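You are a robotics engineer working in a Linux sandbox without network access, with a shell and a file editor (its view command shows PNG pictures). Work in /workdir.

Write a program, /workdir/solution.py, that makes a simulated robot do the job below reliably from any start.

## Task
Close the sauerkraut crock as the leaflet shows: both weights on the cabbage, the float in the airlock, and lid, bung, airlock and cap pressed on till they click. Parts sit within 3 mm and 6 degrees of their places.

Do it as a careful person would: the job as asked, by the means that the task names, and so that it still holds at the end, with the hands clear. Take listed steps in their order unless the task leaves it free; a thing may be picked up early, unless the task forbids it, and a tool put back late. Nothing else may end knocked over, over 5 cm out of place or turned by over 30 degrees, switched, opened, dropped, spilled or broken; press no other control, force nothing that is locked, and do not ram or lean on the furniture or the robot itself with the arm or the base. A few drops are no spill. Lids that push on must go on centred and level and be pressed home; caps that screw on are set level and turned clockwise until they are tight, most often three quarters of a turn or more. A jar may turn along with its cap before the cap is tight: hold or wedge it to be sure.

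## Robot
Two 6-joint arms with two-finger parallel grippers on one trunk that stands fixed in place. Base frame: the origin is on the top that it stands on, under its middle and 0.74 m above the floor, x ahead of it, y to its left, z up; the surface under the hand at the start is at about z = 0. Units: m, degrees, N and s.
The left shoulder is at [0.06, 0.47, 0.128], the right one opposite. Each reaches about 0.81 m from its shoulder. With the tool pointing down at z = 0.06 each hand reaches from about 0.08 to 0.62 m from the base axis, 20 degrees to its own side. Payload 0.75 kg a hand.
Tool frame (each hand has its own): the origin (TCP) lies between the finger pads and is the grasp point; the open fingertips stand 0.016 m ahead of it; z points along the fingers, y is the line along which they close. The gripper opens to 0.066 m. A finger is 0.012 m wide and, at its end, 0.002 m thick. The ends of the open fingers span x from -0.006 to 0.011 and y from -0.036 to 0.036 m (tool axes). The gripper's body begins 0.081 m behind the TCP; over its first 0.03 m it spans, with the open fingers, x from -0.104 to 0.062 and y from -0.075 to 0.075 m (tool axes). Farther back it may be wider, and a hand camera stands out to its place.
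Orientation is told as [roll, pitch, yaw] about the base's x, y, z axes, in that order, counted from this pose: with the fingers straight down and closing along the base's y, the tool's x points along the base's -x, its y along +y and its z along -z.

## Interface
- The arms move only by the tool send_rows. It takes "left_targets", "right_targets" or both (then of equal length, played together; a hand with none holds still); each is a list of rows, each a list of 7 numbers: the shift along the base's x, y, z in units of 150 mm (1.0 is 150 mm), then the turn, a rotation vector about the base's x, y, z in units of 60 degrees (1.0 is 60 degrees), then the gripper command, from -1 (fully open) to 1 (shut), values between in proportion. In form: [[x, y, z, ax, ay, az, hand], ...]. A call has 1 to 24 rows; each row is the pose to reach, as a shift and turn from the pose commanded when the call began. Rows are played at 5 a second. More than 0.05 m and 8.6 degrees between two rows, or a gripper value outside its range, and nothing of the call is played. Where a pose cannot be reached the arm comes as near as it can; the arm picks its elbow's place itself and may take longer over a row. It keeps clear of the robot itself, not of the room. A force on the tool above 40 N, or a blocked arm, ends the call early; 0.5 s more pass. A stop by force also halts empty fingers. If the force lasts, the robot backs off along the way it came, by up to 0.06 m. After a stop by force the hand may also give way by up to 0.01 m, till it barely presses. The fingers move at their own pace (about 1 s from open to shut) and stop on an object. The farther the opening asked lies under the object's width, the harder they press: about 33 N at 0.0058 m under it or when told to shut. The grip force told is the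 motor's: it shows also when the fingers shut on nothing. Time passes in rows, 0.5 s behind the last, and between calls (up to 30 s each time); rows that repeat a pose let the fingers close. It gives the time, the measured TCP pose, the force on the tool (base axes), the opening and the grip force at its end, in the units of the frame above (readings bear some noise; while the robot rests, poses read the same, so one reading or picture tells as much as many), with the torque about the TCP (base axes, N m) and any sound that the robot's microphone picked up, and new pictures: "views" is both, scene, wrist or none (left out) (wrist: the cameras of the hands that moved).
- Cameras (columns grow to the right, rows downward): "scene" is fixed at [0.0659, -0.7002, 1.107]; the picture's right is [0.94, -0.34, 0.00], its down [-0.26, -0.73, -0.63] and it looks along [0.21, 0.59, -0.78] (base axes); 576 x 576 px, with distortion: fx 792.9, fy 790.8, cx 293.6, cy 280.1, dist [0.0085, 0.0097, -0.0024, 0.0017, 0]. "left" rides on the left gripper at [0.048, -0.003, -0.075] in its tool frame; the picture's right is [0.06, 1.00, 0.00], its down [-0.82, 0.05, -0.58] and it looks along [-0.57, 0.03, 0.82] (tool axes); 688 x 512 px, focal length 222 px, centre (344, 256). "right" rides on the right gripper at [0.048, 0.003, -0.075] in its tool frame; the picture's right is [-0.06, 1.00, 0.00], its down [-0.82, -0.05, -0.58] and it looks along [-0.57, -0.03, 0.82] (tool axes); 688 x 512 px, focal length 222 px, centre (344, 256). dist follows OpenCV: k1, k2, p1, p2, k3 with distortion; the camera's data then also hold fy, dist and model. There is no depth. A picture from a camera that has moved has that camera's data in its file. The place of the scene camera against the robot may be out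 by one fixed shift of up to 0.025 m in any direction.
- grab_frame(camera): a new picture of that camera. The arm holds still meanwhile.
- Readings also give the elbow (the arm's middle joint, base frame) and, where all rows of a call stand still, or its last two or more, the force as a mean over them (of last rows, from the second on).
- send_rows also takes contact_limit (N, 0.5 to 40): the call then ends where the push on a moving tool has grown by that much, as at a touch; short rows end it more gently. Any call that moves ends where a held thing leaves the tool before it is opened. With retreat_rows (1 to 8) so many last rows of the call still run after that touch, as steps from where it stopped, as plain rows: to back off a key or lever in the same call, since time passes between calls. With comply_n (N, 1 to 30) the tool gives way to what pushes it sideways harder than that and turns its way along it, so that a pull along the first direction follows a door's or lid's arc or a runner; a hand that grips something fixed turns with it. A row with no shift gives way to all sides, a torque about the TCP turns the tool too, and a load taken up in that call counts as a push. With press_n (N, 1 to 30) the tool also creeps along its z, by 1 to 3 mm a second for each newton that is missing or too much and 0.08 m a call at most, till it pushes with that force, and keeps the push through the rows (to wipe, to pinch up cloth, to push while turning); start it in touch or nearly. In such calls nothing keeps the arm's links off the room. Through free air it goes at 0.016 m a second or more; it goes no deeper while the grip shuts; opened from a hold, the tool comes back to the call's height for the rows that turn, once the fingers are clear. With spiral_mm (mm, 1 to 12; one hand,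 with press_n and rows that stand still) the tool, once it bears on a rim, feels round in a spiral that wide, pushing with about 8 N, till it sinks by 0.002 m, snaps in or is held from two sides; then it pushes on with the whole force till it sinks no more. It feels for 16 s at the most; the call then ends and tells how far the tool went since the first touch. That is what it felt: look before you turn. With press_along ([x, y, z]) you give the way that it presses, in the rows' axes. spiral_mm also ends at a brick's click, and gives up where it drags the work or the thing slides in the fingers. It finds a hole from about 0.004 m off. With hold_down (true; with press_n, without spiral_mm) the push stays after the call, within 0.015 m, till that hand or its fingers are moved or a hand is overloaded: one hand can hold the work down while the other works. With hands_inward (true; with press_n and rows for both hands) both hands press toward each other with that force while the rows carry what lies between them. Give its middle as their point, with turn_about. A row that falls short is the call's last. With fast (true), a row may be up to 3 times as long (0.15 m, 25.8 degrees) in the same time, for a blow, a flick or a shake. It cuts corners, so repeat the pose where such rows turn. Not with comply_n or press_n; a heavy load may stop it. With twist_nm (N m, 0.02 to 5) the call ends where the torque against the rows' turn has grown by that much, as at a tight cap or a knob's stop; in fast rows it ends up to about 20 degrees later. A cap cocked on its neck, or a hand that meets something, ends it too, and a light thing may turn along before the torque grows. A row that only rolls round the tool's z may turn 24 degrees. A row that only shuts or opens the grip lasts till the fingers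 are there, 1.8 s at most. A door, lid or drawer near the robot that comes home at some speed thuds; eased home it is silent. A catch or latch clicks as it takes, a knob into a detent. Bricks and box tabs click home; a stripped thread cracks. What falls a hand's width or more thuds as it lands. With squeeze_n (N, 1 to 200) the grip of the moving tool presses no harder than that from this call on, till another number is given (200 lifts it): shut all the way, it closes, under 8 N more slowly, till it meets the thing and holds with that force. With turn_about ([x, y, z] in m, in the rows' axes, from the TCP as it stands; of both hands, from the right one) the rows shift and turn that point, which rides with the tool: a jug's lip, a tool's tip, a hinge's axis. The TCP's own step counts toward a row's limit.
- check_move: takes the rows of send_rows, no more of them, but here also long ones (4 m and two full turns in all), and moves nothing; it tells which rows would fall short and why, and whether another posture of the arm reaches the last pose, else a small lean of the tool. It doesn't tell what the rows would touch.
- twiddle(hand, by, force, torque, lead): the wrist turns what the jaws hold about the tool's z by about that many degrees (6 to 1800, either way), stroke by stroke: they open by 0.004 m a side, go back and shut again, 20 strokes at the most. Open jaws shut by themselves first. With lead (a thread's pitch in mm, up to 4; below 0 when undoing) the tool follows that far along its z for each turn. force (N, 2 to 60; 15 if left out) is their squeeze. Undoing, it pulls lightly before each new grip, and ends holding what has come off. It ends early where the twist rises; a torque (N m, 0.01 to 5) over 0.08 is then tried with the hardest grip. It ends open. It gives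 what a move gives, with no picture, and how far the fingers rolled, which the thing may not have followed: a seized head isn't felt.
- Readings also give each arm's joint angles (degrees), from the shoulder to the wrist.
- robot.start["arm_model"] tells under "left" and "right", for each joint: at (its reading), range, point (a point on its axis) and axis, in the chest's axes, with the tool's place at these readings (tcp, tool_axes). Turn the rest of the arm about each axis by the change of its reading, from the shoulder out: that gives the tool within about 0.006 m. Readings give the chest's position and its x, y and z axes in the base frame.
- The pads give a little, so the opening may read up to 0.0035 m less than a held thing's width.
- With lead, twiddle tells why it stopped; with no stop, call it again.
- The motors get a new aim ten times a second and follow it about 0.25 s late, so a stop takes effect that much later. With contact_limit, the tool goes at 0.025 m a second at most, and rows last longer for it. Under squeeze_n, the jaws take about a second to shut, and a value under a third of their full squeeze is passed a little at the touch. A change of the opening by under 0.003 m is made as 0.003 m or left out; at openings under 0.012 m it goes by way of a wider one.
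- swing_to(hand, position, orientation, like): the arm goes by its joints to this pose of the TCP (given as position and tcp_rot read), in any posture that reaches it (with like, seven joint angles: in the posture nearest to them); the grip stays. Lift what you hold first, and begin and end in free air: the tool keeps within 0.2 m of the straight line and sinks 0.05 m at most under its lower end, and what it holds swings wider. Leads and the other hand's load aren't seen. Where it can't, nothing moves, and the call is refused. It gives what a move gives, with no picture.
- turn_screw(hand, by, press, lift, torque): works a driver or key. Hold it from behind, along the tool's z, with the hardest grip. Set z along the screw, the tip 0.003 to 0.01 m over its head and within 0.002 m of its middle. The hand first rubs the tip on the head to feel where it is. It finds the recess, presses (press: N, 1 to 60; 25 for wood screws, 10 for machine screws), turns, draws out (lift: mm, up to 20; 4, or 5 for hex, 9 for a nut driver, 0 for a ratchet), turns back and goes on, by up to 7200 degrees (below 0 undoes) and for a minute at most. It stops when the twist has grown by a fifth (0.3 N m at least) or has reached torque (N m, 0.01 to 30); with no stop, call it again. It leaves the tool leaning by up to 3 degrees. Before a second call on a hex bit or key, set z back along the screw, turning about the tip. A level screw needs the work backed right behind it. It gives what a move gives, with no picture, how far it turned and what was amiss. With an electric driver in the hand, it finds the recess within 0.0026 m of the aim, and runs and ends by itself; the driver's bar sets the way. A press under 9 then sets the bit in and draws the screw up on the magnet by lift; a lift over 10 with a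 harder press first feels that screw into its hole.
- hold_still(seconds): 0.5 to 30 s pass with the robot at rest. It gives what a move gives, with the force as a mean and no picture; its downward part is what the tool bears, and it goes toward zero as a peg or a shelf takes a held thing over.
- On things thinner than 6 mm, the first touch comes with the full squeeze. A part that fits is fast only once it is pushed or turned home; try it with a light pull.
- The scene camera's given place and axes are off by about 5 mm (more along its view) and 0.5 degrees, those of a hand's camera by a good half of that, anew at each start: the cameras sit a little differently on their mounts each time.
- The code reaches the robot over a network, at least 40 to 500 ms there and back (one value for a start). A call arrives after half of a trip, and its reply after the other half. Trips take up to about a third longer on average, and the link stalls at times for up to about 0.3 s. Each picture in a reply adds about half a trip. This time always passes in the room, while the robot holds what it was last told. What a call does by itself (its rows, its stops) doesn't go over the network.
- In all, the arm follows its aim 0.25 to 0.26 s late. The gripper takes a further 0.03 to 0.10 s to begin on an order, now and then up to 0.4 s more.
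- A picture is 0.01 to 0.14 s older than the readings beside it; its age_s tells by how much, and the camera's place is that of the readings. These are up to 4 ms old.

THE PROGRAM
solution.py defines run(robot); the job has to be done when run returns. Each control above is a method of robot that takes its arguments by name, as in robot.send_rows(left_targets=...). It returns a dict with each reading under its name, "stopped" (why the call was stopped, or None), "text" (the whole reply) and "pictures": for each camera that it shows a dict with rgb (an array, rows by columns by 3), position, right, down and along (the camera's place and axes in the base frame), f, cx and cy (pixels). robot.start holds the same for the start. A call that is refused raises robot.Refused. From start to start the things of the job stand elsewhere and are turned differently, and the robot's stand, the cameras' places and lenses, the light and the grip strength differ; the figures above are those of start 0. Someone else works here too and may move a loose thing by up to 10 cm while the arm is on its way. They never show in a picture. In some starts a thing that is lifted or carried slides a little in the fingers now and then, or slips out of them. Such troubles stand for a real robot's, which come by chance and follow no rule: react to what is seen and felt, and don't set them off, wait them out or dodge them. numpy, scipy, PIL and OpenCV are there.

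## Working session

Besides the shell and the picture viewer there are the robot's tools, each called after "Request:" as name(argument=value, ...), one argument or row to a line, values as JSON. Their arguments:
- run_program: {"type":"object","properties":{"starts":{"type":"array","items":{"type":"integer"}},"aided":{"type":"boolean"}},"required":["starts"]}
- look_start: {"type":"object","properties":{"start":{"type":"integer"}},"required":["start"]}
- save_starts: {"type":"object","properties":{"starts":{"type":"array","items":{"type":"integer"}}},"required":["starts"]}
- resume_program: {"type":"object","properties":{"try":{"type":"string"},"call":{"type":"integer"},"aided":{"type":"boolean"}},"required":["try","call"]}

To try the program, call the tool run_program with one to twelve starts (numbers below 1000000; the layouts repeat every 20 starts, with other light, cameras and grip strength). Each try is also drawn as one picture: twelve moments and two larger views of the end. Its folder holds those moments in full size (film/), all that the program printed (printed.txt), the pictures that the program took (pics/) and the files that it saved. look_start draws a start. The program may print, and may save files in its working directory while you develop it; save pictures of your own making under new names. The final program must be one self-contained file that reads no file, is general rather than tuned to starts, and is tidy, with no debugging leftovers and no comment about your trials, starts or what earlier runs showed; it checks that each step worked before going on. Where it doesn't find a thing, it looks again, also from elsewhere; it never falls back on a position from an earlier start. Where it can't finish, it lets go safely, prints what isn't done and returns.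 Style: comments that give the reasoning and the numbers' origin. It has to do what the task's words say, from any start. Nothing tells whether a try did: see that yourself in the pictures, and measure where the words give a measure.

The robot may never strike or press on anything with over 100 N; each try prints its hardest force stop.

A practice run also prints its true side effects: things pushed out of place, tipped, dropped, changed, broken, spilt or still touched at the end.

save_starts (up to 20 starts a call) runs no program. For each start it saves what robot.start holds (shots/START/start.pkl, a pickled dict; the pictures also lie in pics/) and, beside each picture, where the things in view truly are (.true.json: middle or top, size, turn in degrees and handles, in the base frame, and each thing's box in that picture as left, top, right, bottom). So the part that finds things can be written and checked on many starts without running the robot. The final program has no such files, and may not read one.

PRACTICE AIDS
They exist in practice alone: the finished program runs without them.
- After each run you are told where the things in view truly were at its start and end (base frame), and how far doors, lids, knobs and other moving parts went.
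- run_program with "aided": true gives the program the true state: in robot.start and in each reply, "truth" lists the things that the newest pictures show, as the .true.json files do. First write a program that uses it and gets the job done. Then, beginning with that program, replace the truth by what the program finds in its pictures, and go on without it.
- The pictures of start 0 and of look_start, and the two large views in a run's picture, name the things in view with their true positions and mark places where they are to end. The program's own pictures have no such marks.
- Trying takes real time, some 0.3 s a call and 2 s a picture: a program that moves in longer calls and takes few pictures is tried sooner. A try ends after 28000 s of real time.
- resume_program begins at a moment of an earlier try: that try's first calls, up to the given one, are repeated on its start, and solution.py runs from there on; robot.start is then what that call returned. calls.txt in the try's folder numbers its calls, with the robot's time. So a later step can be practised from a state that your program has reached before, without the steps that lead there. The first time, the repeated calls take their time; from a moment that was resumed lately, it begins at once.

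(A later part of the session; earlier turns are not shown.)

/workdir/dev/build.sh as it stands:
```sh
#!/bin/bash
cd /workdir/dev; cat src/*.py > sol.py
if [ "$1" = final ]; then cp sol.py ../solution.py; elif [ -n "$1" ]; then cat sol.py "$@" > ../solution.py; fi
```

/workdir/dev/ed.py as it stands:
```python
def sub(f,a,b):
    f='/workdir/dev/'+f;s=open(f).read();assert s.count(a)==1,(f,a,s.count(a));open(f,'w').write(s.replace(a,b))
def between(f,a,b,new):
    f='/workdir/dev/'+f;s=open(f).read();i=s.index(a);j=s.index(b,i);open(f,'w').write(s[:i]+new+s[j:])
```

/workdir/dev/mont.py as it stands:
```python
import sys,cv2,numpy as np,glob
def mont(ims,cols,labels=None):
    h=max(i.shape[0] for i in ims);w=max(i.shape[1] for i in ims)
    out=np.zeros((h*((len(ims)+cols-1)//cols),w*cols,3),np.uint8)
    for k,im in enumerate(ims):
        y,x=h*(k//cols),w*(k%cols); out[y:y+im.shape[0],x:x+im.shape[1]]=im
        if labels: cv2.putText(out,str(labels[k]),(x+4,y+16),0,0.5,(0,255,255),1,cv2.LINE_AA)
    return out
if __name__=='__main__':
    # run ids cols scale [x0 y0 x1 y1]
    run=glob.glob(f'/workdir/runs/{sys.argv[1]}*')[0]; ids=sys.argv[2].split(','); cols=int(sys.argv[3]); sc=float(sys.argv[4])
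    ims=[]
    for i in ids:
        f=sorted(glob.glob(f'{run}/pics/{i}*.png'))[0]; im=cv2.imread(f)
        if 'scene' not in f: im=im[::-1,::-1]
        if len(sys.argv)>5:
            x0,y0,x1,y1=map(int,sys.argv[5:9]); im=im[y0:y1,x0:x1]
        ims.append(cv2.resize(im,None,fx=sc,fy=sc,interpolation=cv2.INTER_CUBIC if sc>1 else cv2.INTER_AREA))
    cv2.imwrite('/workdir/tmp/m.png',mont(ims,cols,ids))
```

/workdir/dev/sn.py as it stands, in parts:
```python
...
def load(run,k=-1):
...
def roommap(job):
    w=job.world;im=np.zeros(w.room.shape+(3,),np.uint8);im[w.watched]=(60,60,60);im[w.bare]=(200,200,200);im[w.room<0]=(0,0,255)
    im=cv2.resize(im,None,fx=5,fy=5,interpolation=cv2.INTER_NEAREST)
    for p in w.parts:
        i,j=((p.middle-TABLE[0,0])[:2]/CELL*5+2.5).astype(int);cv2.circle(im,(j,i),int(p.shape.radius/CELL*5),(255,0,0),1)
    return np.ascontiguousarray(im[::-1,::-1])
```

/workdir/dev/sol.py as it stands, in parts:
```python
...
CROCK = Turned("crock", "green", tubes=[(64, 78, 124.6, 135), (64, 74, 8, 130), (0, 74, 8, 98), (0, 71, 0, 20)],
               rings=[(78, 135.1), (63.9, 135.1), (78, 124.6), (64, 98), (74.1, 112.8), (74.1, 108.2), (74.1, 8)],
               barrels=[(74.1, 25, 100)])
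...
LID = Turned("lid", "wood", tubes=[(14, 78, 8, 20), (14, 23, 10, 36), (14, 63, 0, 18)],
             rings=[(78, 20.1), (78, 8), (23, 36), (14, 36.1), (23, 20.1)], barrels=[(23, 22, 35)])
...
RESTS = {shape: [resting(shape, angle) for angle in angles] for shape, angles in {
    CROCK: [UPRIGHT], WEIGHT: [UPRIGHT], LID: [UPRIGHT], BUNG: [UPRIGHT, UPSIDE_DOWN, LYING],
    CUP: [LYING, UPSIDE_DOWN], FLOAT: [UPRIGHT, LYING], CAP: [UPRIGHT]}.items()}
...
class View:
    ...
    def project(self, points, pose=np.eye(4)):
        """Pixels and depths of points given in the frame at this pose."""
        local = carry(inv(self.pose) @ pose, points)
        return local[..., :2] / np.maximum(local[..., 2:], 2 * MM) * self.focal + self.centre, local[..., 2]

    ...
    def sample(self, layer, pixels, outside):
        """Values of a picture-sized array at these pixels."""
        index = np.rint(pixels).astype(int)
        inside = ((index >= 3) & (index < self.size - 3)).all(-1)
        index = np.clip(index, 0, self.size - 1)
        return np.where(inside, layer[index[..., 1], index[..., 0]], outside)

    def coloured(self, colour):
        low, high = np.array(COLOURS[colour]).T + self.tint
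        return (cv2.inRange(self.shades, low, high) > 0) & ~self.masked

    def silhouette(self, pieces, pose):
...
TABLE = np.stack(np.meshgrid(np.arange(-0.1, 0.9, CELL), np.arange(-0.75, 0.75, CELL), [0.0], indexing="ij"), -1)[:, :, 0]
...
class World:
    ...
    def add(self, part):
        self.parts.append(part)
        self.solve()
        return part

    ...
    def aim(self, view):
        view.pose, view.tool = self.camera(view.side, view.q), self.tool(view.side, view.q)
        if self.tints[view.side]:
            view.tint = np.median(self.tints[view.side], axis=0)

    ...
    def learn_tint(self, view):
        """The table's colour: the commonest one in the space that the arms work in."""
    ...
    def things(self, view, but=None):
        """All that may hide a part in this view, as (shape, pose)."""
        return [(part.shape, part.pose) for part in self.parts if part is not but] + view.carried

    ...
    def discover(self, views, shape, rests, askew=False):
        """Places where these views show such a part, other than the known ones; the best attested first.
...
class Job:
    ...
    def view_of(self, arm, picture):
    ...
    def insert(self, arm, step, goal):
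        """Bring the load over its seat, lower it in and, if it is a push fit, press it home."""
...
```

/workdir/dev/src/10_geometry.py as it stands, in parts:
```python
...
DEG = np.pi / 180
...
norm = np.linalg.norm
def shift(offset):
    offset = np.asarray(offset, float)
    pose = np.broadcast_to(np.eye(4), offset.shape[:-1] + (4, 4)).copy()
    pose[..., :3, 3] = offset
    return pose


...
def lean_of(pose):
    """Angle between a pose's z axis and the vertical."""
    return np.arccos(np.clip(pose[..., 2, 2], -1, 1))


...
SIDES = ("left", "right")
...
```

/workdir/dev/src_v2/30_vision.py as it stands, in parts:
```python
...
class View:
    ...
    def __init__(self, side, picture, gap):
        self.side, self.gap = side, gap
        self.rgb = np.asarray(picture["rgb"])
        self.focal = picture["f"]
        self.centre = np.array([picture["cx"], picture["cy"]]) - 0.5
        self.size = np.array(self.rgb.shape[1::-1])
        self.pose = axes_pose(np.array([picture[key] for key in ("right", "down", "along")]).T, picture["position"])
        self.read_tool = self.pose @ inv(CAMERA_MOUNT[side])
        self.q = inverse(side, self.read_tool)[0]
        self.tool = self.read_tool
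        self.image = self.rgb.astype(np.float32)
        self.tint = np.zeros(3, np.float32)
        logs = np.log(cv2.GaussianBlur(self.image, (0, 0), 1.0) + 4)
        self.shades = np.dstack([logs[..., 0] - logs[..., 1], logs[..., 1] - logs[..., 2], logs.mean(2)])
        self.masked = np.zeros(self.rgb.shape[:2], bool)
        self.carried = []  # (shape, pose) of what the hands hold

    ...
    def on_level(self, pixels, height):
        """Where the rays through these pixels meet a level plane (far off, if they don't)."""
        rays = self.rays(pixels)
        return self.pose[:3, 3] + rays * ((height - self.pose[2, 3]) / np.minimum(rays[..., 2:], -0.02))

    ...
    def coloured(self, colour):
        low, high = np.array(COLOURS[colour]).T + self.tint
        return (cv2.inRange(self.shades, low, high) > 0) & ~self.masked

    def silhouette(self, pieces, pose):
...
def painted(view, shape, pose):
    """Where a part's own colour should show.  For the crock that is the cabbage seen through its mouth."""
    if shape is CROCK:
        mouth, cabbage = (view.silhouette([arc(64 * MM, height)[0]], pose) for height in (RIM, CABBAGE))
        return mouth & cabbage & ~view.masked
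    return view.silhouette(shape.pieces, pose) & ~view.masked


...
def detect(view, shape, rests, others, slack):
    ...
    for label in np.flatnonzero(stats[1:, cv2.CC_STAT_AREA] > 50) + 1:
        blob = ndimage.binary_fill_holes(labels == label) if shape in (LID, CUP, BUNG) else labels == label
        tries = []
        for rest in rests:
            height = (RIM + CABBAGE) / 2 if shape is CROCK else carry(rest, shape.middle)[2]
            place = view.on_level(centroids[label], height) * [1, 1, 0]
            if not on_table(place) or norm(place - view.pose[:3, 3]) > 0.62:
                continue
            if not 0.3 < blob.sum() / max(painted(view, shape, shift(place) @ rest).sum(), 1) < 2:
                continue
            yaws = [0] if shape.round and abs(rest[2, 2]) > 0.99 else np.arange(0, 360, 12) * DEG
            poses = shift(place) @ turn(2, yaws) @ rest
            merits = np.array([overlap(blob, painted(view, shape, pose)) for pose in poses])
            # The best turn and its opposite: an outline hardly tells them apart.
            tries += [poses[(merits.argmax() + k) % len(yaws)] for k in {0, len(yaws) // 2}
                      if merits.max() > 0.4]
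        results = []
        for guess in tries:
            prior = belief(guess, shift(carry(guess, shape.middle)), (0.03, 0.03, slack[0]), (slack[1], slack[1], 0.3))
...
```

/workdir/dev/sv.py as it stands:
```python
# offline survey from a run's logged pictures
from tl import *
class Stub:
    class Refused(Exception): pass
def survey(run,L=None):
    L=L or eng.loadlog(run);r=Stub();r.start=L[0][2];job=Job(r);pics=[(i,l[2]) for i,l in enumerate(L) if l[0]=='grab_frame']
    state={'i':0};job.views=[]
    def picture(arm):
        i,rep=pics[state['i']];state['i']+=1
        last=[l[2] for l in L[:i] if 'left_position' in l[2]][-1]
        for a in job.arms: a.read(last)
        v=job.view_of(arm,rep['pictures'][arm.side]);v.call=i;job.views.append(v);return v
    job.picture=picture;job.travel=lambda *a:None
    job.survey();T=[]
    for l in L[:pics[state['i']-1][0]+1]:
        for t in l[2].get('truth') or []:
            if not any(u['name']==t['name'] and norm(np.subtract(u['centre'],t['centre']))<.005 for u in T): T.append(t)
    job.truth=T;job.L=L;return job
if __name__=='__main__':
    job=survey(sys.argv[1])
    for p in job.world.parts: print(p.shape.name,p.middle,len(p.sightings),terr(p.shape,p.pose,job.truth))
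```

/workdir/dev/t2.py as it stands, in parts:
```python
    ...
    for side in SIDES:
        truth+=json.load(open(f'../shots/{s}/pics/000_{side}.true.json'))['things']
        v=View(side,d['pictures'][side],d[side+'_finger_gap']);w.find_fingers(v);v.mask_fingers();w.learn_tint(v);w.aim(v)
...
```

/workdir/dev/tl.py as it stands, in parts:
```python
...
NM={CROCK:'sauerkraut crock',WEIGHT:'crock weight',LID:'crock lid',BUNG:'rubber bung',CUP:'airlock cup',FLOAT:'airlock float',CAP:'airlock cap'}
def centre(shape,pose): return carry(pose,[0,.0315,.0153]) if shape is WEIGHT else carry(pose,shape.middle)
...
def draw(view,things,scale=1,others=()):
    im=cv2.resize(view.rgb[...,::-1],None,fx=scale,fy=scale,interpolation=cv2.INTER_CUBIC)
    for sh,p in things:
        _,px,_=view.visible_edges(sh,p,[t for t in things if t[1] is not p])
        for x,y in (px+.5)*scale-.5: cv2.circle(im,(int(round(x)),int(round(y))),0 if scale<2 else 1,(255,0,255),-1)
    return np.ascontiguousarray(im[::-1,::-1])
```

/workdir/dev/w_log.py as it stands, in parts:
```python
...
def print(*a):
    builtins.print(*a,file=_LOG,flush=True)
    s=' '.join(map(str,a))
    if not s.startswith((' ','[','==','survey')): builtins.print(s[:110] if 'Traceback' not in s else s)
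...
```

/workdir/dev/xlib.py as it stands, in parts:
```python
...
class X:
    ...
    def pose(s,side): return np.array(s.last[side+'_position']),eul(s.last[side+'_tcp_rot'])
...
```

```bash
cd /workdir/dev; cat tl.py hh.py; cat ../shots/0/pics/000_left.true.json | head -c 1500
```

```text
from sol import *
import sol,pickle,json,time,eng,glob,sys
from mont import mont
np.set_printoptions(precision=2,suppress=True,linewidth=200)
NM={CROCK:'sauerkraut crock',WEIGHT:'crock weight',LID:'crock lid',BUNG:'rubber bung',CUP:'airlock cup',FLOAT:'airlock float',CAP:'airlock cap'}
def centre(shape,pose): return carry(pose,[0,.0315,.0153]) if shape is WEIGHT else carry(pose,shape.middle)
def terr(shape,pose,truth):
    c=centre(shape,pose);T=[np.array(t['centre']) for t in truth if t['name']==NM[shape]]
    return min((c-t for t in T),key=norm)*1e3 if T else np.full(3,np.nan)
def draw(view,things,scale=1,others=()):
    im=cv2.resize(view.rgb[...,::-1],None,fx=scale,fy=scale,interpolation=cv2.INTER_CUBIC)
    for sh,p in things:
        _,px,_=view.visible_edges(sh,p,[t for t in things if t[1] is not p])
        for x,y in (px+.5)*scale-.5: cv2.circle(im,(int(round(x)),int(round(y))),0 if scale<2 else 1,(255,0,255),-1)
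    return np.ascontiguousarray(im[::-1,::-1])
# chains of in-hand pictures from the aided logs
from ov import *
import os
def chains(run):
    cache=f'/workdir/tmp/ch_{run}.pkl'
    if os.path.exists(cache): return pickle.load(open(cache,'rb'))
    L=eng.loadlog(run);S=states(run);out=[];cur=None;grip={'left':-1,'right':-1};gap={};prev=None
    for i,(n,kw,d) in enumerate(L):
        if n=='send_rows':
            s='left' if 'left_targets' in kw else 'right';grip[s]=kw[s+'_targets'][-1][6];gap[s]=d[s+'_finger_gap']
            if cur and cur['side']==s and (grip[s]<1 or gap[s]<.006): cur=None
        if n!='grab_frame': continue
        s=kw['camera'];st=S.get((i,s));pic=d['pictures'][s];raw=View(s,pic,gap.get(s,.066)).pose
        if grip[s]==1 and gap[s]>.006 and prev:
            pst,praw,pi=prev
            pose=st['pose'] if st else raw@inv(praw)@pst['pose'];tool=pose@inv(pst['pose'])@pst['tool']
            if cur is None:
                nm,p,_=min([t for t in pst['things'] if not t[0].startswith('crock')],key=lambda t:norm(carry(t[1],SH[t[0]].middle)-carry(tool,PAD)))
                cur=dict(run=run,side=s,name=nm,pose=p,looks=[]);out.append(cur)
                cur['before']=dict(i=pi,pic=L[pi][2]['pictures'][s],pose=pst['pose'],tool=pst['tool'],gap=pst['gap'],truth=L[pi][2]['truth'])
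            cr=[t for t in (st or pst)['things'] if t[0].startswith('crock')]
            cur['looks'].append(dict(i=i,pic=pic,pose=pose,tool=tool,gap=gap[s],truth=d['truth'],crock=cr[0] if cr else None))
        if st: prev=(st,raw,i)
    pickle.dump(out,open(cache,'wb'));return out
def mk(c,l):
    v=View(c['side'],l['pic'],l['gap']);v.pose,v.tool=l['pose'],l['tool'];v.mask_robot(np.zeros((0,3)),[]);return v
def ttilt(sh,pose,truth):
    T=[t for t in truth if t['name']==NM[sh]]
    return min(T,key=lambda t:norm(t['centre']-centre(sh,pose)))['tilt'] if T else np.nan
def score(runs,names,refit,first,verbose=True):
    R=[]
    for run in runs:
        for c in chains(run):
            if c['name'] not in names: continue
            sh=SH[c['name']];v=mk(c,c['looks'][0]);ih,sup=first(v,sh,c['pose']);e0=terr(sh,v.tool@ih,c['looks'][0]['truth']);s=f"{run[2:]} {c['name']} g{v.gap*1e3:.1f} s{sup:.2f}"
            for l in c['looks'][1:]:
                v=mk(c,l);new,sup=refit(v,sh,ih);d=length_of(to_twist(inv(ih)@new))/[MM,DEG];ih=new;p=v.tool@ih
                over=l['crock'] and norm((p-l['crock'][1])[:2,3])<.03
                e=terr(sh,p,l['truth'])-(terr(CROCK,l['crock'][1],l['truth']) if over else e0);dt=lean_of(p)/DEG-ttilt(sh,p,l['truth'])
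                s+=f" |{l['i']} {sup:.2f}"+(f" d{d[0]:.1f},{d[1]:.0f}" if d[0]>.7 or d[1]>1 else '')+(f" e{norm(e[:2]):.1f},{e[2]:.1f} t{dt:.0f}" if over else '')
                if over and np.isfinite(e).all(): R.append((norm(e[:2]),abs(e[2]),abs(dt),sup))
            if verbose: print(s)
    R=np.array(R);print(names,len(R),'rms',np.sqrt((R[:,:3]**2).mean(0)),'max',R[:,:3].max(0),'sup',R[:,3].mean(),R[:,3].min())
def first(v,sh,pose):
    r=max([fit(v,sh,pose,belief(pose,shift(carry(pose,sh.middle)),(3*MM,3*MM,.4*MM),(.3*DEG,.3*DEG,5*DEG)),[],s) for s in (3,12)],key=lambda r:r.support)
    return inv(v.tool)@r.pose,r.support
def refit0(v,sh,ih):
    held,pad=v.tool@ih,v.tool@shift(PAD)
    best = fit(v, sh, held, belief(held, pad, 0.3 * MM, 0.15 * DEG), [], 3)
    merit = best.support + 0.05 if best else 0
    for sunk, swung in itertools.product((0, 3, 7, 12), (0, -8, 8)) if merit < 0.95 else []:
        guess = raised(pad @ turn(1, swung * DEG) @ inv(pad) @ held, -sunk * MM)
        prior = belief(guess, pad, np.array([2, 1, 2]) * MM, np.array([1, 3, 2]) * DEG)
        result = fit(v, sh, guess, prior, [], 12)
        if result and result.support - 0.003 * (sunk + abs(swung)) > merit:
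            best, merit = result, result.support - 0.003 * (sunk + abs(swung))
    return inv(v.tool)@best.pose,best.support
RUNS=['014','015','016_start4','016_start0','016_start1','016_start2']
if __name__=='__main__':
    for n in sys.argv[1:]: score(RUNS,[n],refit0,first)
{"time_s": 0.0, "things": [{"name": "sauerkraut crock", "centre": [0.341, 0.085, 0.068], "size": [0.156, 0.156, 0.135], "yaw": 61.0, "tilt": 0, "foot_top_z": [0.0, 0.135], "box": [0, 0, 202, 218]}, {"name": "crock weight", "centre": [0.341, 0.34, 0.016], "size": [0.123, 0.06, 0.031], "yaw": 21.0, "tilt": 0, "foot_top_z": [0.0, 0.031], "box": [305, 85, 367, 188]}, {"name": "crock weight", "centre": [0.481, 0.448, 0.016], "size": [0.123, 0.06, 0.031], "yaw": -11.0, "tilt": 0, "foot_top_z": [0.0, 0.031], "box": [371, 194, 420, 261]}, {"name": "airlock float", "centre": [0.205, 0.469, 0.018], "size": [0.023, 0.023, 0.036], "yaw": -35.0, "tilt": 0, "foot_top_z": [0.0, 0.036], "box": [464, 0, 498, 16]}, {"name": "crock lid", "centre": [0.29, -0.219, 0.018], "size": [0.156, 0.156, 0.036], "yaw": 116.0, "tilt": 0, "foot_top_z": [0.0, 0.036]}, {"name": "rubber bung", "centre": [0.361, 0.486, 0.013], "size": [0.036, 0.036, 0.026], "yaw": -116.0, "tilt": 0, "foot_top_z": [0.0, 0.026], "box": [433, 147, 463, 176]}, {"name": "airlock cup", "centre": [0.5, 0.171, 0.019], "size": [0.037, 0.037, 0.077], "yaw": 73.0, "tilt": 90, "foot_top_z": [0.0, 0.037]}, {"name": "airlock cap", "centre": [0.568, -0.052, 0.008], "size": [0.044, 0.044, 0.016], "yaw": -35.0, "tilt": 0, "foot_top_z": [0.0, 0.016]}, {"name": "leaflet", "centre": [0.69, 0.277, 0.133], "size": [0.42, 0.193, 0.265], "yaw": -84.0, "tilt": 0, "foot_top_z": [0.0, 0.265], "box": [171, 273, 436, 471]}]}
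```

Request:
save_starts(
  starts=[220,221,222,223,224,225,226,227,228,229,230,231,232,233,234,235,236,237,238,239],
)

```text
shots/220: start.pkl, pics/000_scene.true.json, pics/000_right.true.json, pics/000_left.true.json
shots/221: start.pkl, pics/000_scene.true.json, pics/000_right.true.json, pics/000_left.true.json
shots/222: start.pkl, pics/000_scene.true.json, pics/000_right.true.json, pics/000_left.true.json
shots/223: start.pkl, pics/000_scene.true.json, pics/000_right.true.json, pics/000_left.true.json
shots/224: start.pkl, pics/000_scene.true.json, pics/000_right.true.json, pics/000_left.true.json
shots/225: start.pkl, pics/000_scene.true.json, pics/000_right.true.json, pics/000_left.true.json
shots/226: start.pkl, pics/000_scene.true.json, pics/000_right.true.json, pics/000_left.true.json
shots/227: start.pkl, pics/000_scene.true.json, pics/000_right.true.json, pics/000_left.true.json
shots/228: start.pkl, pics/000_scene.true.json, pics/000_right.true.json, pics/000_left.true.json
shots/229: start.pkl, pics/000_scene.true.json, pics/000_right.true.json, pics/000_left.true.json
shots/230: start.pkl, pics/000_scene.true.json, pics/000_right.true.json, pics/000_left.true.json
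shots/231: start.pkl, pics/000_scene.true.json, pics/000_right.true.json, pics/000_left.true.json
shots/232: start.pkl, pics/000_scene.true.json, pics/000_right.true.json, pics/000_left.true.json
shots/233: start.pkl, pics/000_scene.true.json, pics/000_right.true.json, pics/000_left.true.json
shots/234: start.pkl, pics/000_scene.true.json, pics/000_right.true.json, pics/000_left.true.json
shots/235: start.pkl, pics/000_scene.true.json, pics/000_right.true.json, pics/000_left.true.json
shots/236: start.pkl, pics/000_scene.true.json, pics/000_right.true.json, pics/000_left.true.json
shots/237: start.pkl, pics/000_scene.true.json, pics/000_right.true.json, pics/000_left.true.json
shots/238: start.pkl, pics/000_scene.true.json, pics/000_right.true.json, pics/000_left.true.json
shots/239: start.pkl, pics/000_scene.true.json, pics/000_right.true.json, pics/000_left.true.json
```

Request:
save_starts(
  starts=[240,241,242,243,244,245,246,247,248,249,250,251,252,253,254,255,256,257,258,259],
)

```text
shots/240: start.pkl, pics/000_scene.true.json, pics/000_right.true.json, pics/000_left.true.json
shots/241: start.pkl, pics/000_scene.true.json, pics/000_right.true.json, pics/000_left.true.json
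shots/242: start.pkl, pics/000_scene.true.json, pics/000_right.true.json, pics/000_left.true.json
shots/243: start.pkl, pics/000_scene.true.json, pics/000_right.true.json, pics/000_left.true.json
shots/244: start.pkl, pics/000_scene.true.json, pics/000_right.true.json, pics/000_left.true.json
shots/245: start.pkl, pics/000_scene.true.json, pics/000_right.true.json, pics/000_left.true.json
shots/246: start.pkl, pics/000_scene.true.json, pics/000_right.true.json, pics/000_left.true.json
shots/247: start.pkl, pics/000_scene.true.json, pics/000_right.true.json, pics/000_left.true.json
shots/248: start.pkl, pics/000_scene.true.json, pics/000_right.true.json, pics/000_left.true.json
shots/249: start.pkl, pics/000_scene.true.json, pics/000_right.true.json, pics/000_left.true.json
shots/250: start.pkl, pics/000_scene.true.json, pics/000_right.true.json, pics/000_left.true.json
shots/251: start.pkl, pics/000_scene.true.json, pics/000_right.true.json, pics/000_left.true.json
shots/252: start.pkl, pics/000_scene.true.json, pics/000_right.true.json, pics/000_left.true.json
shots/253: start.pkl, pics/000_scene.true.json, pics/000_right.true.json, pics/000_left.true.json
shots/254: start.pkl, pics/000_scene.true.json, pics/000_right.true.json, pics/000_left.true.json
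shots/255: start.pkl, pics/000_scene.true.json, pics/000_right.true.json, pics/000_left.true.json
shots/256: start.pkl, pics/000_scene.true.json, pics/000_right.true.json, pics/000_left.true.json
shots/257: start.pkl, pics/000_scene.true.json, pics/000_right.true.json, pics/000_left.true.json
shots/258: start.pkl, pics/000_scene.true.json, pics/000_right.true.json, pics/000_left.true.json
shots/259: start.pkl, pics/000_scene.true.json, pics/000_right.true.json, pics/000_left.true.json
```

Request:
save_starts(
  starts=[260,261,262,263,264,265,266,267,268,269,270,271,272,273,274,275,276,277,278,279],
)

```text
shots/260: start.pkl, pics/000_scene.true.json, pics/000_right.true.json, pics/000_left.true.json
shots/261: start.pkl, pics/000_scene.true.json, pics/000_right.true.json, pics/000_left.true.json
shots/262: start.pkl, pics/000_scene.true.json, pics/000_right.true.json, pics/000_left.true.json
shots/263: start.pkl, pics/000_scene.true.json, pics/000_right.true.json, pics/000_left.true.json
shots/264: start.pkl, pics/000_scene.true.json, pics/000_right.true.json, pics/000_left.true.json
shots/265: start.pkl, pics/000_scene.true.json, pics/000_right.true.json, pics/000_left.true.json
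shots/266: start.pkl, pics/000_scene.true.json, pics/000_right.true.json, pics/000_left.true.json
shots/267: start.pkl, pics/000_scene.true.json, pics/000_right.true.json, pics/000_left.true.json
shots/268: start.pkl, pics/000_scene.true.json, pics/000_right.true.json, pics/000_left.true.json
shots/269: start.pkl, pics/000_scene.true.json, pics/000_right.true.json, pics/000_left.true.json
shots/270: start.pkl, pics/000_scene.true.json, pics/000_right.true.json, pics/000_left.true.json
shots/271: start.pkl, pics/000_scene.true.json, pics/000_right.true.json, pics/000_left.true.json
shots/272: start.pkl, pics/000_scene.true.json, pics/000_right.true.json, pics/000_left.true.json
shots/273: start.pkl, pics/000_scene.true.json, pics/000_right.true.json, pics/000_left.true.json
shots/274: start.pkl, pics/000_scene.true.json, pics/000_right.true.json, pics/000_left.true.json
shots/275: start.pkl, pics/000_scene.true.json, pics/000_right.true.json, pics/000_left.true.json
shots/276: start.pkl, pics/000_scene.true.json, pics/000_right.true.json, pics/000_left.true.json
shots/277: start.pkl, pics/000_scene.true.json, pics/000_right.true.json, pics/000_left.true.json
shots/278: start.pkl, pics/000_scene.true.json, pics/000_right.true.json, pics/000_left.true.json
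shots/279: start.pkl, pics/000_scene.true.json, pics/000_right.true.json, pics/000_left.true.json
```

```bash
cd /workdir/dev; cat mont.py; cat > m1.py <<'E'
from tl import *
ims=[];ids=[]
for s in list(range(200,280)):
    d=pickle.load(open(f'../shots/{s}/start.pkl','rb'))
    ims.append(cv2.resize(np.asarray(d['pictures']['right']['rgb'])[::-1,::-1,::-1],None,fx=.25,fy=.25,interpolation=cv2.INTER_AREA));ids.append(str(s))
cv2.imwrite('/workdir/tmp/m.png',mont(ims,10,ids))
E
sleep 5; python3 m1.py
```

```text
import sys,cv2,numpy as np,glob
def mont(ims,cols,labels=None):
    h=max(i.shape[0] for i in ims);w=max(i.shape[1] for i in ims)
    out=np.zeros((h*((len(ims)+cols-1)//cols),w*cols,3),np.uint8)
    for k,im in enumerate(ims):
        y,x=h*(k//cols),w*(k%cols); out[y:y+im.shape[0],x:x+im.shape[1]]=im
        if labels: cv2.putText(out,str(labels[k]),(x+4,y+16),0,0.5,(0,255,255),1,cv2.LINE_AA)
    return out
if __name__=='__main__':
    # run ids cols scale [x0 y0 x1 y1]
    run=glob.glob(f'/workdir/runs/{sys.argv[1]}*')[0]; ids=sys.argv[2].split(','); cols=int(sys.argv[3]); sc=float(sys.argv[4])
    ims=[]
    for i in ids:
        f=sorted(glob.glob(f'{run}/pics/{i}*.png'))[0]; im=cv2.imread(f)
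        if 'scene' not in f: im=im[::-1,::-1]
        if len(sys.argv)>5:
            x0,y0,x1,y1=map(int,sys.argv[5:9]); im=im[y0:y1,x0:x1]
        ims.append(cv2.resize(im,None,fx=sc,fy=sc,interpolation=cv2.INTER_CUBIC if sc>1 else cv2.INTER_AREA))
    cv2.imwrite('/workdir/tmp/m.png',mont(ims,cols,ids))
```

View /workdir/tmp/m.png

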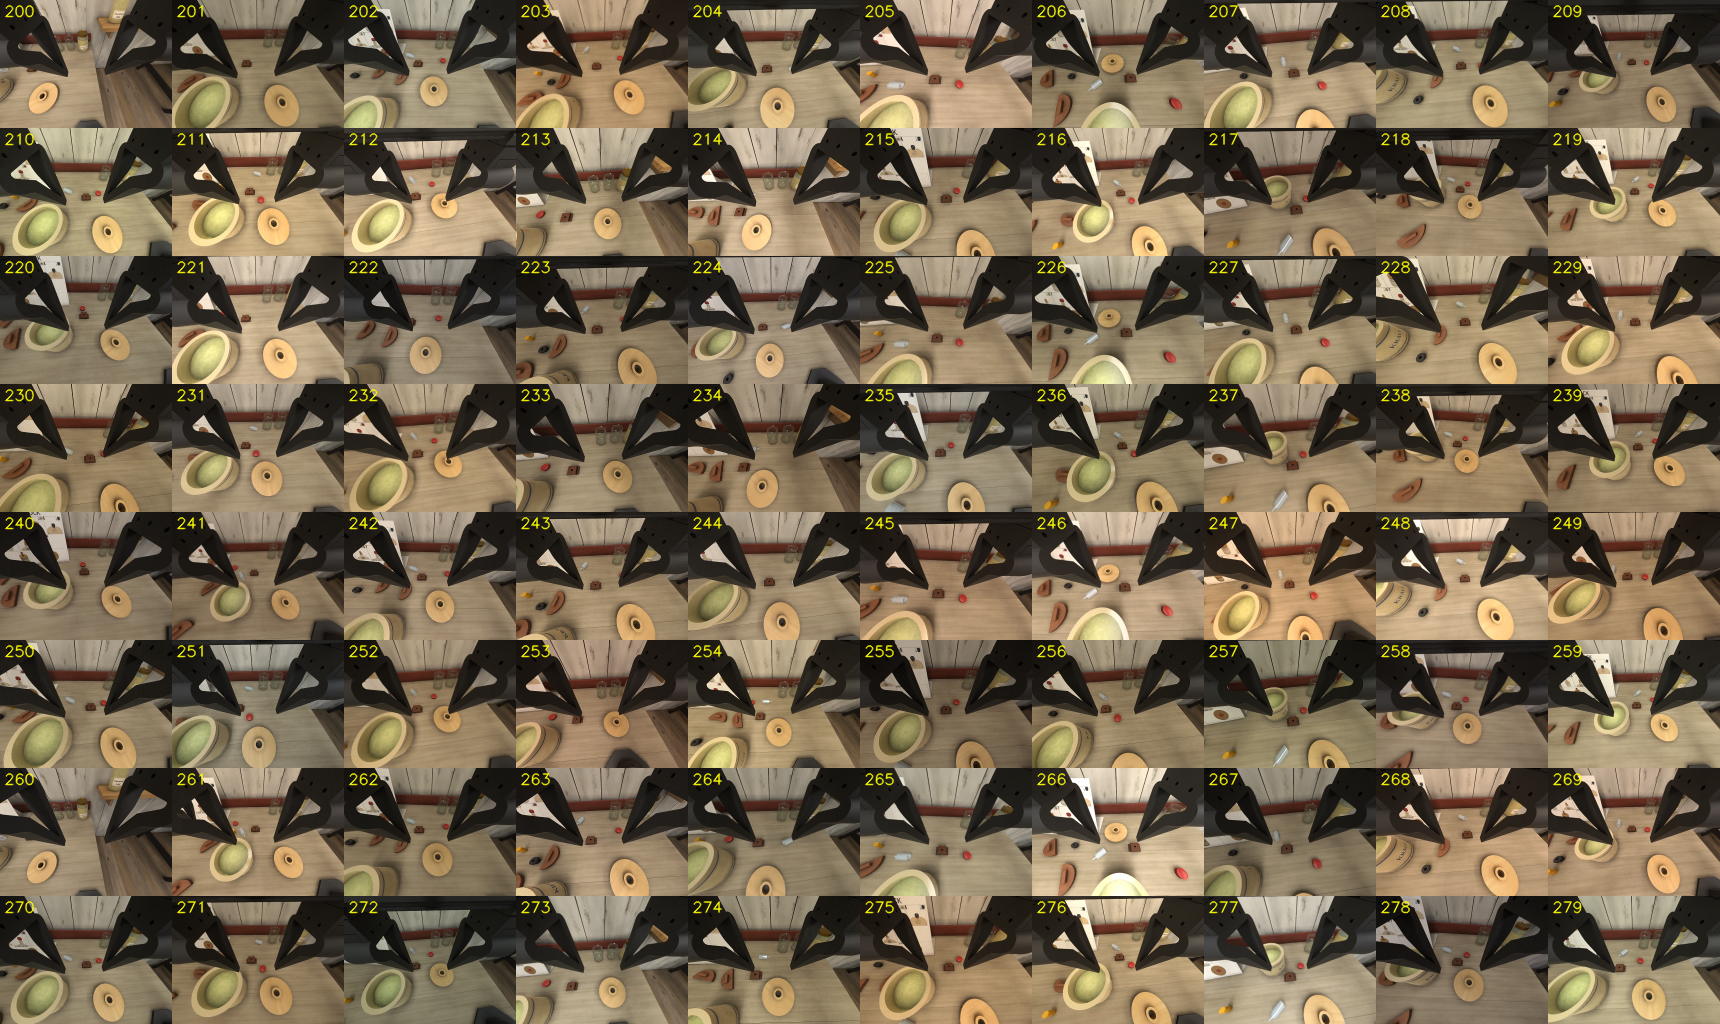

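```bash
cd /workdir/dev; cat > m2.py <<'E'
from tl import *
class Rb: pass
def shot(s,side):
    d=pickle.load(open(f'../shots/{s}/start.pkl','rb'));r=Rb();r.start=d;job=Job(r);arm=job.arms[SIDES.index(side)]
    job.world.seat_support[side]=1
    v=job.view_of(arm,d['pictures'][side]);job.world.learn_tint(v);job.world.aim(v)
    T=json.load(open(f'../shots/{s}/pics/000_{side}.true.json'))['things']
    return job,v,T
def test(starts,verbose=True):
    stat=Counter();miss=[]
    for s in starts:
        for side in SIDES:
            job,v,T=shot(s,side)
            for sh in NM:
                ts=[t for t in T if t['name']==NM[sh] and 'box' in t]
                places=job.world.discover([v],sh,RESTS[sh][:1])
                ok=set()
                for pl in places:
                    px=v.project(centre(sh,pl[0][2].pose))[0]
                    hit=[k for k,t in enumerate(ts) if t['box'][0]-3<px[0]<t['box'][2]+3 and t['box'][1]-3<px[1]<t['box'][3]+3]
                    if hit: ok.add(hit[0])
                    else: stat[sh.name,'false']+=1;stat[sh.name,'false>1.5']+=pl[0][0]>1.5
                for k,t in enumerate(ts):
                    x0,y0,x1,y1=t['box']
                    if min(x0,y0)<2 or x1>686 or v.masked[y0:y1,x0:x1].mean()>.1 or norm(t['centre']-v.pose[:3,3])>.5: continue
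                    stat[sh.name,'n']+=1;stat[sh.name,'ok']+=k in ok
                    if k not in ok: miss.append((s,side,sh.name,t['box']))
    for sh in NM: print(sh.name,{k:int(stat[sh.name,k]) for k in('n','ok','false','false>1.5')})
    return miss
def show(miss):
    ims=[];ids=[]
    for s,side,n,(x0,y0,x1,y1) in miss[:60]:
        job,v,T=shot(s,side);sh=[k for k in NM if k.name==n][0];m=v.coloured(sh.colour);c=(x0+x1)//2,(y0+y1)//2;r=max(x1-x0,y1-y0)*.7
        f=lambda im:cv2.resize(cv2.getRectSubPix(im,(int(2*r),)*2,c),(110,110),interpolation=cv2.INTER_CUBIC)[::-1,::-1]
        ims.append(np.hstack([f(np.ascontiguousarray(v.rgb[...,::-1])),f(np.dstack([m.astype(np.uint8)*255]*3))]));ids.append(f'{s}{side[0]} {n}')
    cv2.imwrite('/workdir/tmp/m.png',mont(ims,7,ids))
if __name__=='__main__':
    miss=test(range(200,280));pickle.dump(miss,open('/workdir/tmp/miss.pkl','wb'));print(len(miss));show(miss)
E
./build.sh; time python3 m2.py
```

```text
crock {'n': 18, 'ok': 10, 'false': 0, 'false>1.5': 0}
weight {'n': 99, 'ok': 92, 'false': 11, 'false>1.5': 1}
lid {'n': 47, 'ok': 44, 'false': 0, 'false>1.5': 0}
bung {'n': 59, 'ok': 59, 'false': 0, 'false>1.5': 0}
airlock {'n': 59, 'ok': 57, 'false': 10, 'false>1.5': 2}
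float {'n': 58, 'ok': 56, 'false': 0, 'false>1.5': 0}
cap {'n': 59, 'ok': 56, 'false': 6, 'false>1.5': 6}
25
real	0m59.362s
user	0m59.560s
sys	0m1.230s
```

View /workdir/tmp/m.png

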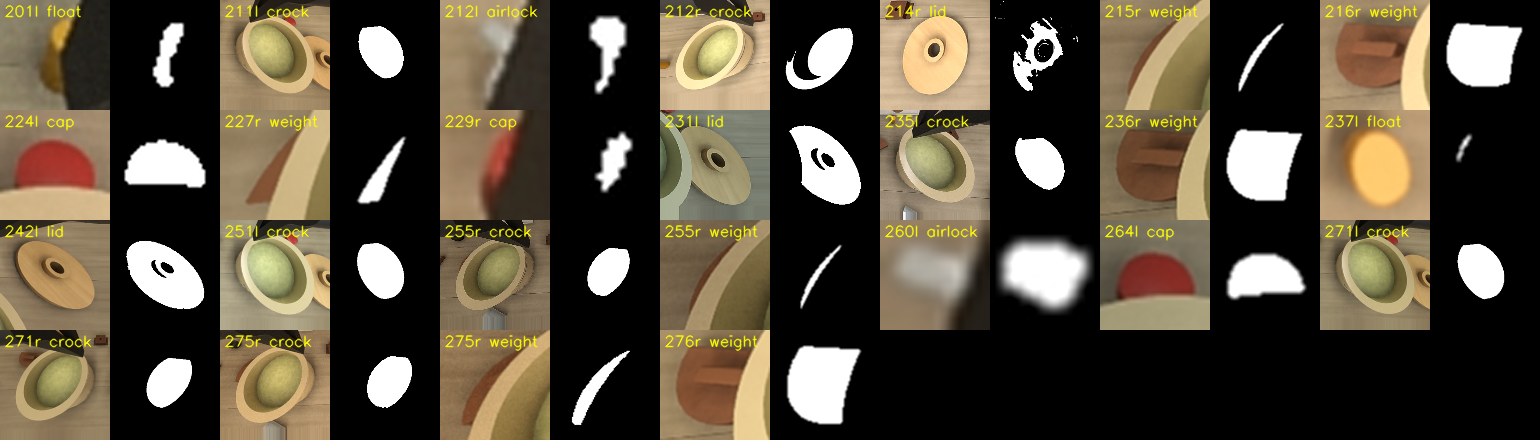

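```bash
cd /workdir/dev; cat > m3.py <<'E'
from m2 import *
_fit=sol.fit
def fit2(view,shape,guess,prior,others=(),slide=0):
    r=_fit(view,shape,guess,prior,others,slide)
    print('   fit',shape.name,guess[:3,3],'slide',round(slide),r and (r.pose[:3,3],round(lean_of(r.pose)/DEG,1),round(r.support,2),round(r.seen)));G.append((guess,r));return r
sol.fit=fit2;ims=[]
for s,side,sh in[(211,'left',CROCK),(235,'left',CROCK),(255,'right',CROCK),(271,'right',CROCK),(242,'left',LID),(275,'right',CROCK)]:
    G=[];job,v,T=shot(s,side);print(s,[t['centre'] for t in T if t['name']==NM[sh]],v.pose[:3,3]);pl=job.world.discover([v],sh,RESTS[sh][:1]);print([p[0][0] for p in pl])
    ims.append(draw(v,[(sh,G[0][1].pose)] if G else [],1))
cv2.imwrite('/workdir/tmp/m.png',mont(ims,3))
E
python3 m3.py
```

```text
211 [[0.31, -0.018, 0.068]] [0.29 0.1  0.33]
   fit crock [ 0.32 -0.01  0.  ] slide 27 (array([ 0.33, -0.02,  0.  ]), np.float64(2.9), np.float64(0.38), 227)
[]
235 [[0.32, 0.044, 0.068]] [0.27 0.15 0.34]
   fit crock [0.3  0.05 0.  ] slide 28 (array([0.31, 0.05, 0.01]), np.float64(0.5), np.float64(0.39), 232)
[]
255 [[0.32, 0.044, 0.068]] [ 0.29 -0.09  0.33]
   fit crock [0.32 0.04 0.  ] slide 27 (array([0.34, 0.05, 0.01]), np.float64(4.5), np.float64(0.5), 249)
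[]
271 [[0.31, -0.018, 0.068]] [ 0.27 -0.14  0.34]
   fit crock [ 0.3  -0.02  0.  ] slide 27 (array([ 0.32, -0.02,  0.01]), np.float64(1.6), np.float64(0.46), 236)
[]
242 [[0.31, -0.225, 0.018]] [0.24 0.04 0.33]
   fit lid [ 0.28 -0.25  0.  ] slide 30 (array([ 0.3 , -0.24,  0.02]), np.float64(3.5), np.float64(0.46), 234)
[]
275 [[0.32, 0.044, 0.068]] [ 0.3  -0.07  0.33]
   fit crock [0.32 0.05 0.  ] slide 28 (array([0.34, 0.05, 0.01]), np.float64(4.2), np.float64(0.44), 237)
[]
```

View /workdir/tmp/m.png

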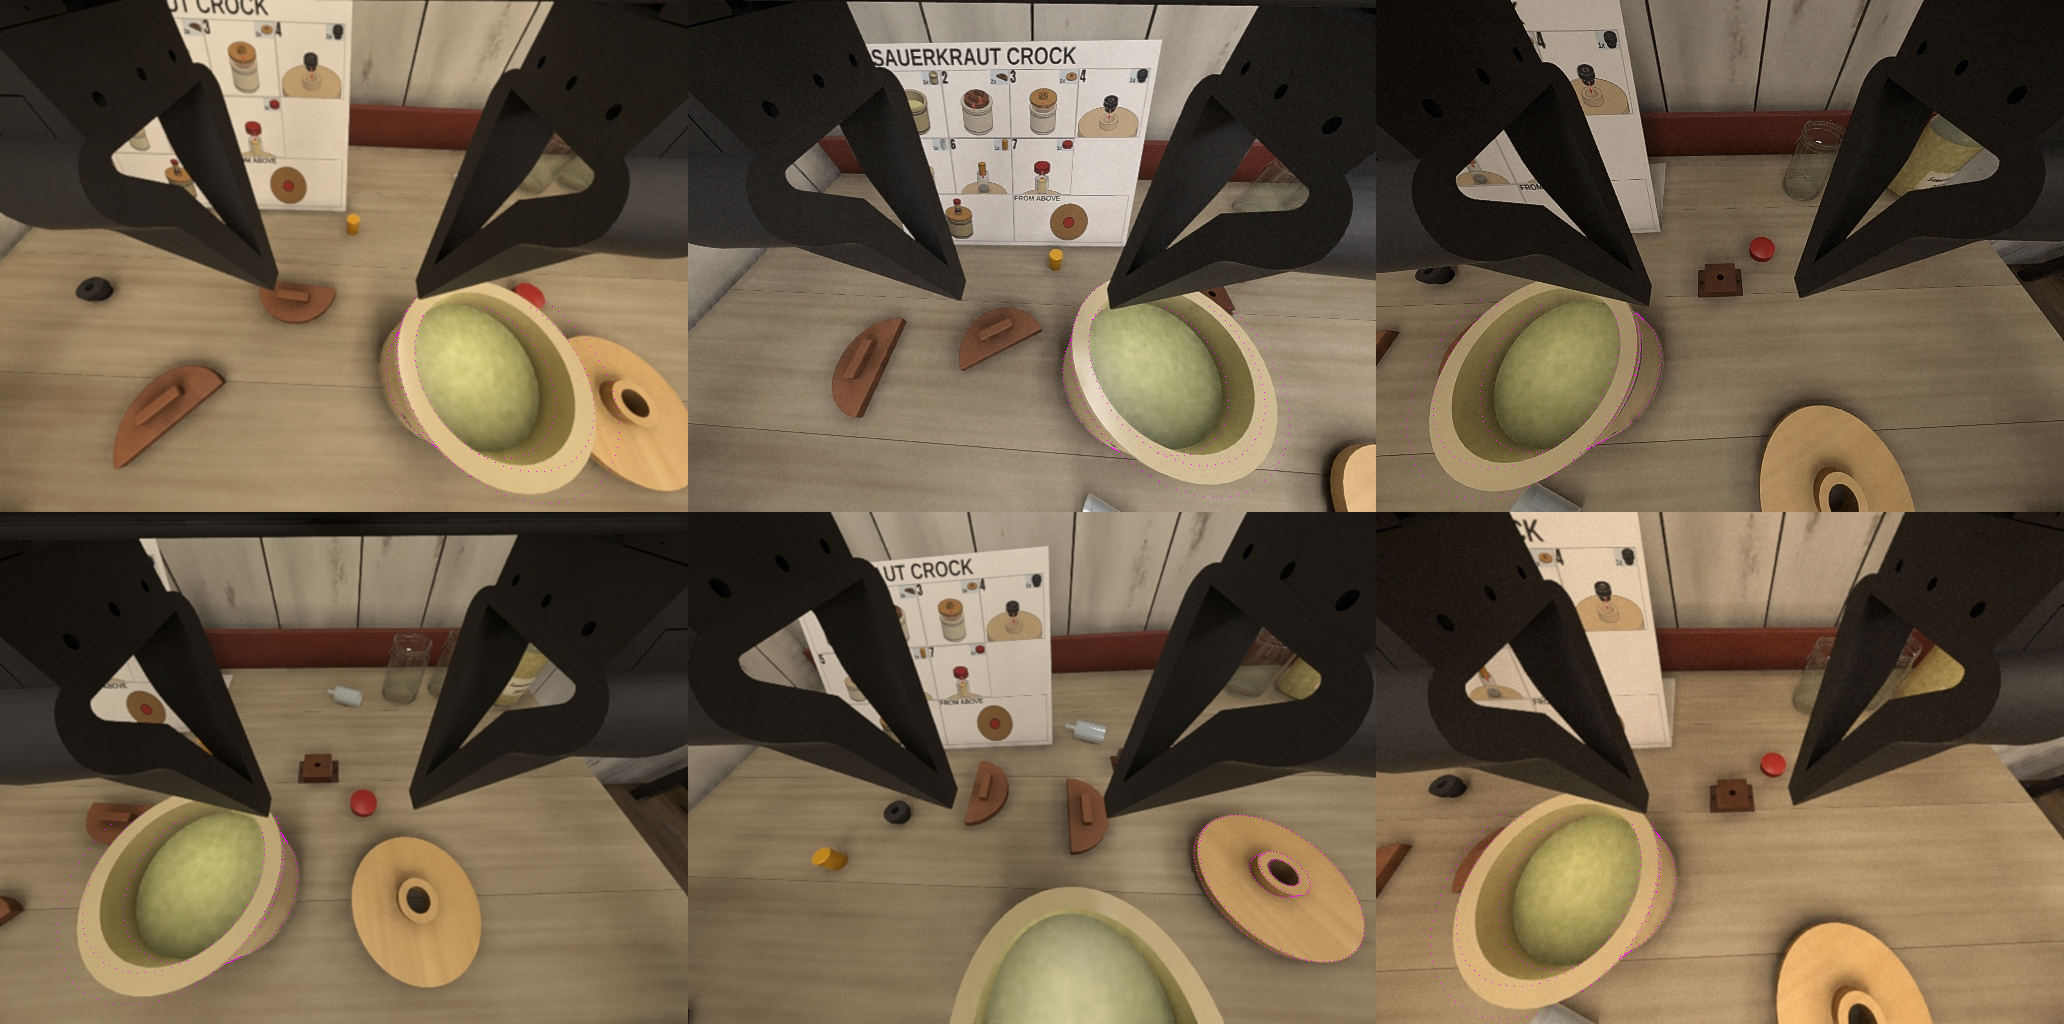

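```bash
cd /workdir/dev; rm -rf src_v3; cp -r src src_v3; cat > /tmp/e.py <<'E'
import sys;sys.path.insert(0,'/workdir/dev')
from ed import *
f='src/30_vision.py'
sub(f,'''        logs = np.log(cv2.GaussianBlur(self.image, (0, 0), 1.0) + 4)
''','''        smooth = cv2.GaussianBlur(self.image, (0, 0), 1.0)
        logs = np.log(smooth + 4)
''')
sub(f,'''        self.masked = np.zeros(self.rgb.shape[:2], bool)
        self.carried''','''        self.glare = smooth > 247  # for each channel, where it is at its ceiling
        self.masked = np.zeros(self.rgb.shape[:2], bool)
        self.carried''')
sub(f,'''        return (cv2.inRange(self.shades, low, high) > 0) & ~self.masked
''','''        shades = self.shades
        if colour in ("wood", "amber"):
            # These are brighter than the table, and glare cuts off their red first, then their green.
            shades = np.where(self.glare & [True, True, False], np.clip(low, shades, shades + 0.3), shades)
        return ((shades >= low) & (shades <= high)).all(-1) & ~self.masked
''')
sub(f,'''            if not 0.3 < blob.sum() / max(painted(view, shape, shift(place) @ rest).sum(), 1) < 2:
                continue
''','''            expected = painted(view, shape, shift(place) @ rest)
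            if not 0.3 < blob.sum() / max(expected.sum(), 1) < 2:
                continue
            # In a slanted or partly covered view, an outline's middle isn't the part's.
            place += place - view.on_level(np.argwhere(expected).mean(0)[::-1], height) * [1, 1, 0]
''')
E
python3 /tmp/e.py; ./build.sh; time python3 m2.py
```

```text
crock {'n': 18, 'ok': 14, 'false': 0, 'false>1.5': 0}
weight {'n': 99, 'ok': 93, 'false': 16, 'false>1.5': 3}
lid {'n': 47, 'ok': 47, 'false': 7, 'false>1.5': 2}
bung {'n': 59, 'ok': 59, 'false': 1, 'false>1.5': 0}
airlock {'n': 59, 'ok': 54, 'false': 15, 'false>1.5': 7}
float {'n': 58, 'ok': 56, 'false': 0, 'false>1.5': 0}
cap {'n': 59, 'ok': 56, 'false': 6, 'false>1.5': 6}
20
real	1m19.614s
user	1m16.152s
sys	0m1.341s
```

```bash
cd /workdir/dev; cat > m4.py <<'E'
from sv import *
import os
def surv(run):
    c=f'/workdir/tmp/sv_{run}.pkl'
    job=survey(run);return job
ims=[]
for run in['019_start0','019_start1','019_start3','019_start7']:
    job=surv(run);w=job.world;S=[];
    for v in job.views:
        w.aim(v);px,d=v.project(TABLE);cov=v.masked.copy()
        for sh,p in w.things(v): cov|=v.silhouette(sh.pieces,p)
        cov=cv2.dilate(cov.astype(np.uint8),np.ones((9,9)))>0
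        ok=(d>.05)&~v.sample(cov,px,True);sh=cv2.blur(v.shades,(3,3))-v.tint
        s=np.stack([v.sample(sh[...,k],px,np.nan) for k in range(3)],-1);s[~ok]=np.nan;S.append(s)
    M=np.nanmedian(S,0);f=lambda a,lo,hi:cv2.applyColorMap(np.uint8(np.clip((np.nan_to_num(a)-lo)/(hi-lo),0,1)*255),cv2.COLORMAP_JET)
    row=[f(M[...,0],-.06,.06),f(M[...,1],-.08,.08),f(M[...,2],-.6,.6)]
    row=[cv2.resize(r,None,fx=3,fy=3,interpolation=cv2.INTER_NEAREST) for r in row]
    from sn import roommap
    row=[r[::-1,::-1] for r in row]+[cv2.resize(roommap(job),None,fx=.6,fy=.6,interpolation=cv2.INTER_AREA)]
    ims+=row;print(run,[(t['name'],t['centre'][:2]) for t in job.truth if t['name'] not in NM.values()])
cv2.imwrite('/workdir/tmp/m2.png',mont(ims,4))
E
python3 m4.py 2>&1 | grep -v -i warn
```

```text
  M=np.nanmedian(S,0);f=lambda a,lo,hi:cv2.applyColorMap(np.uint8(np.clip((np.nan_to_num(a)-lo)/(hi-lo),0,1)*255),cv2.COLORMAP_JET)
019_start0 [('leaflet', [0.69, 0.277]), ('canning jar', [0.7, -0.47]), ('mason jar', [0.7, -0.24]), ('mason jar', [0.712, -0.35])]
019_start1 [('leaflet', [0.667, 0.36]), ('canning jar', [0.7, -0.52]), ('mason jar', [0.7, -0.29]), ('mason jar', [0.712, -0.4])]
019_start3 [('mason jar', [0.65, -0.24]), ('leaflet', [0.633, 0.354]), ('canning jar', [0.65, -0.47]), ('mason jar', [0.662, -0.35])]
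019_start7 [('leaflet', [0.565, 0.197]), ('mason jar', [0.6, -0.39]), ('mason jar', [0.612, -0.5]), ('canning jar', [0.6, -0.62])]
```

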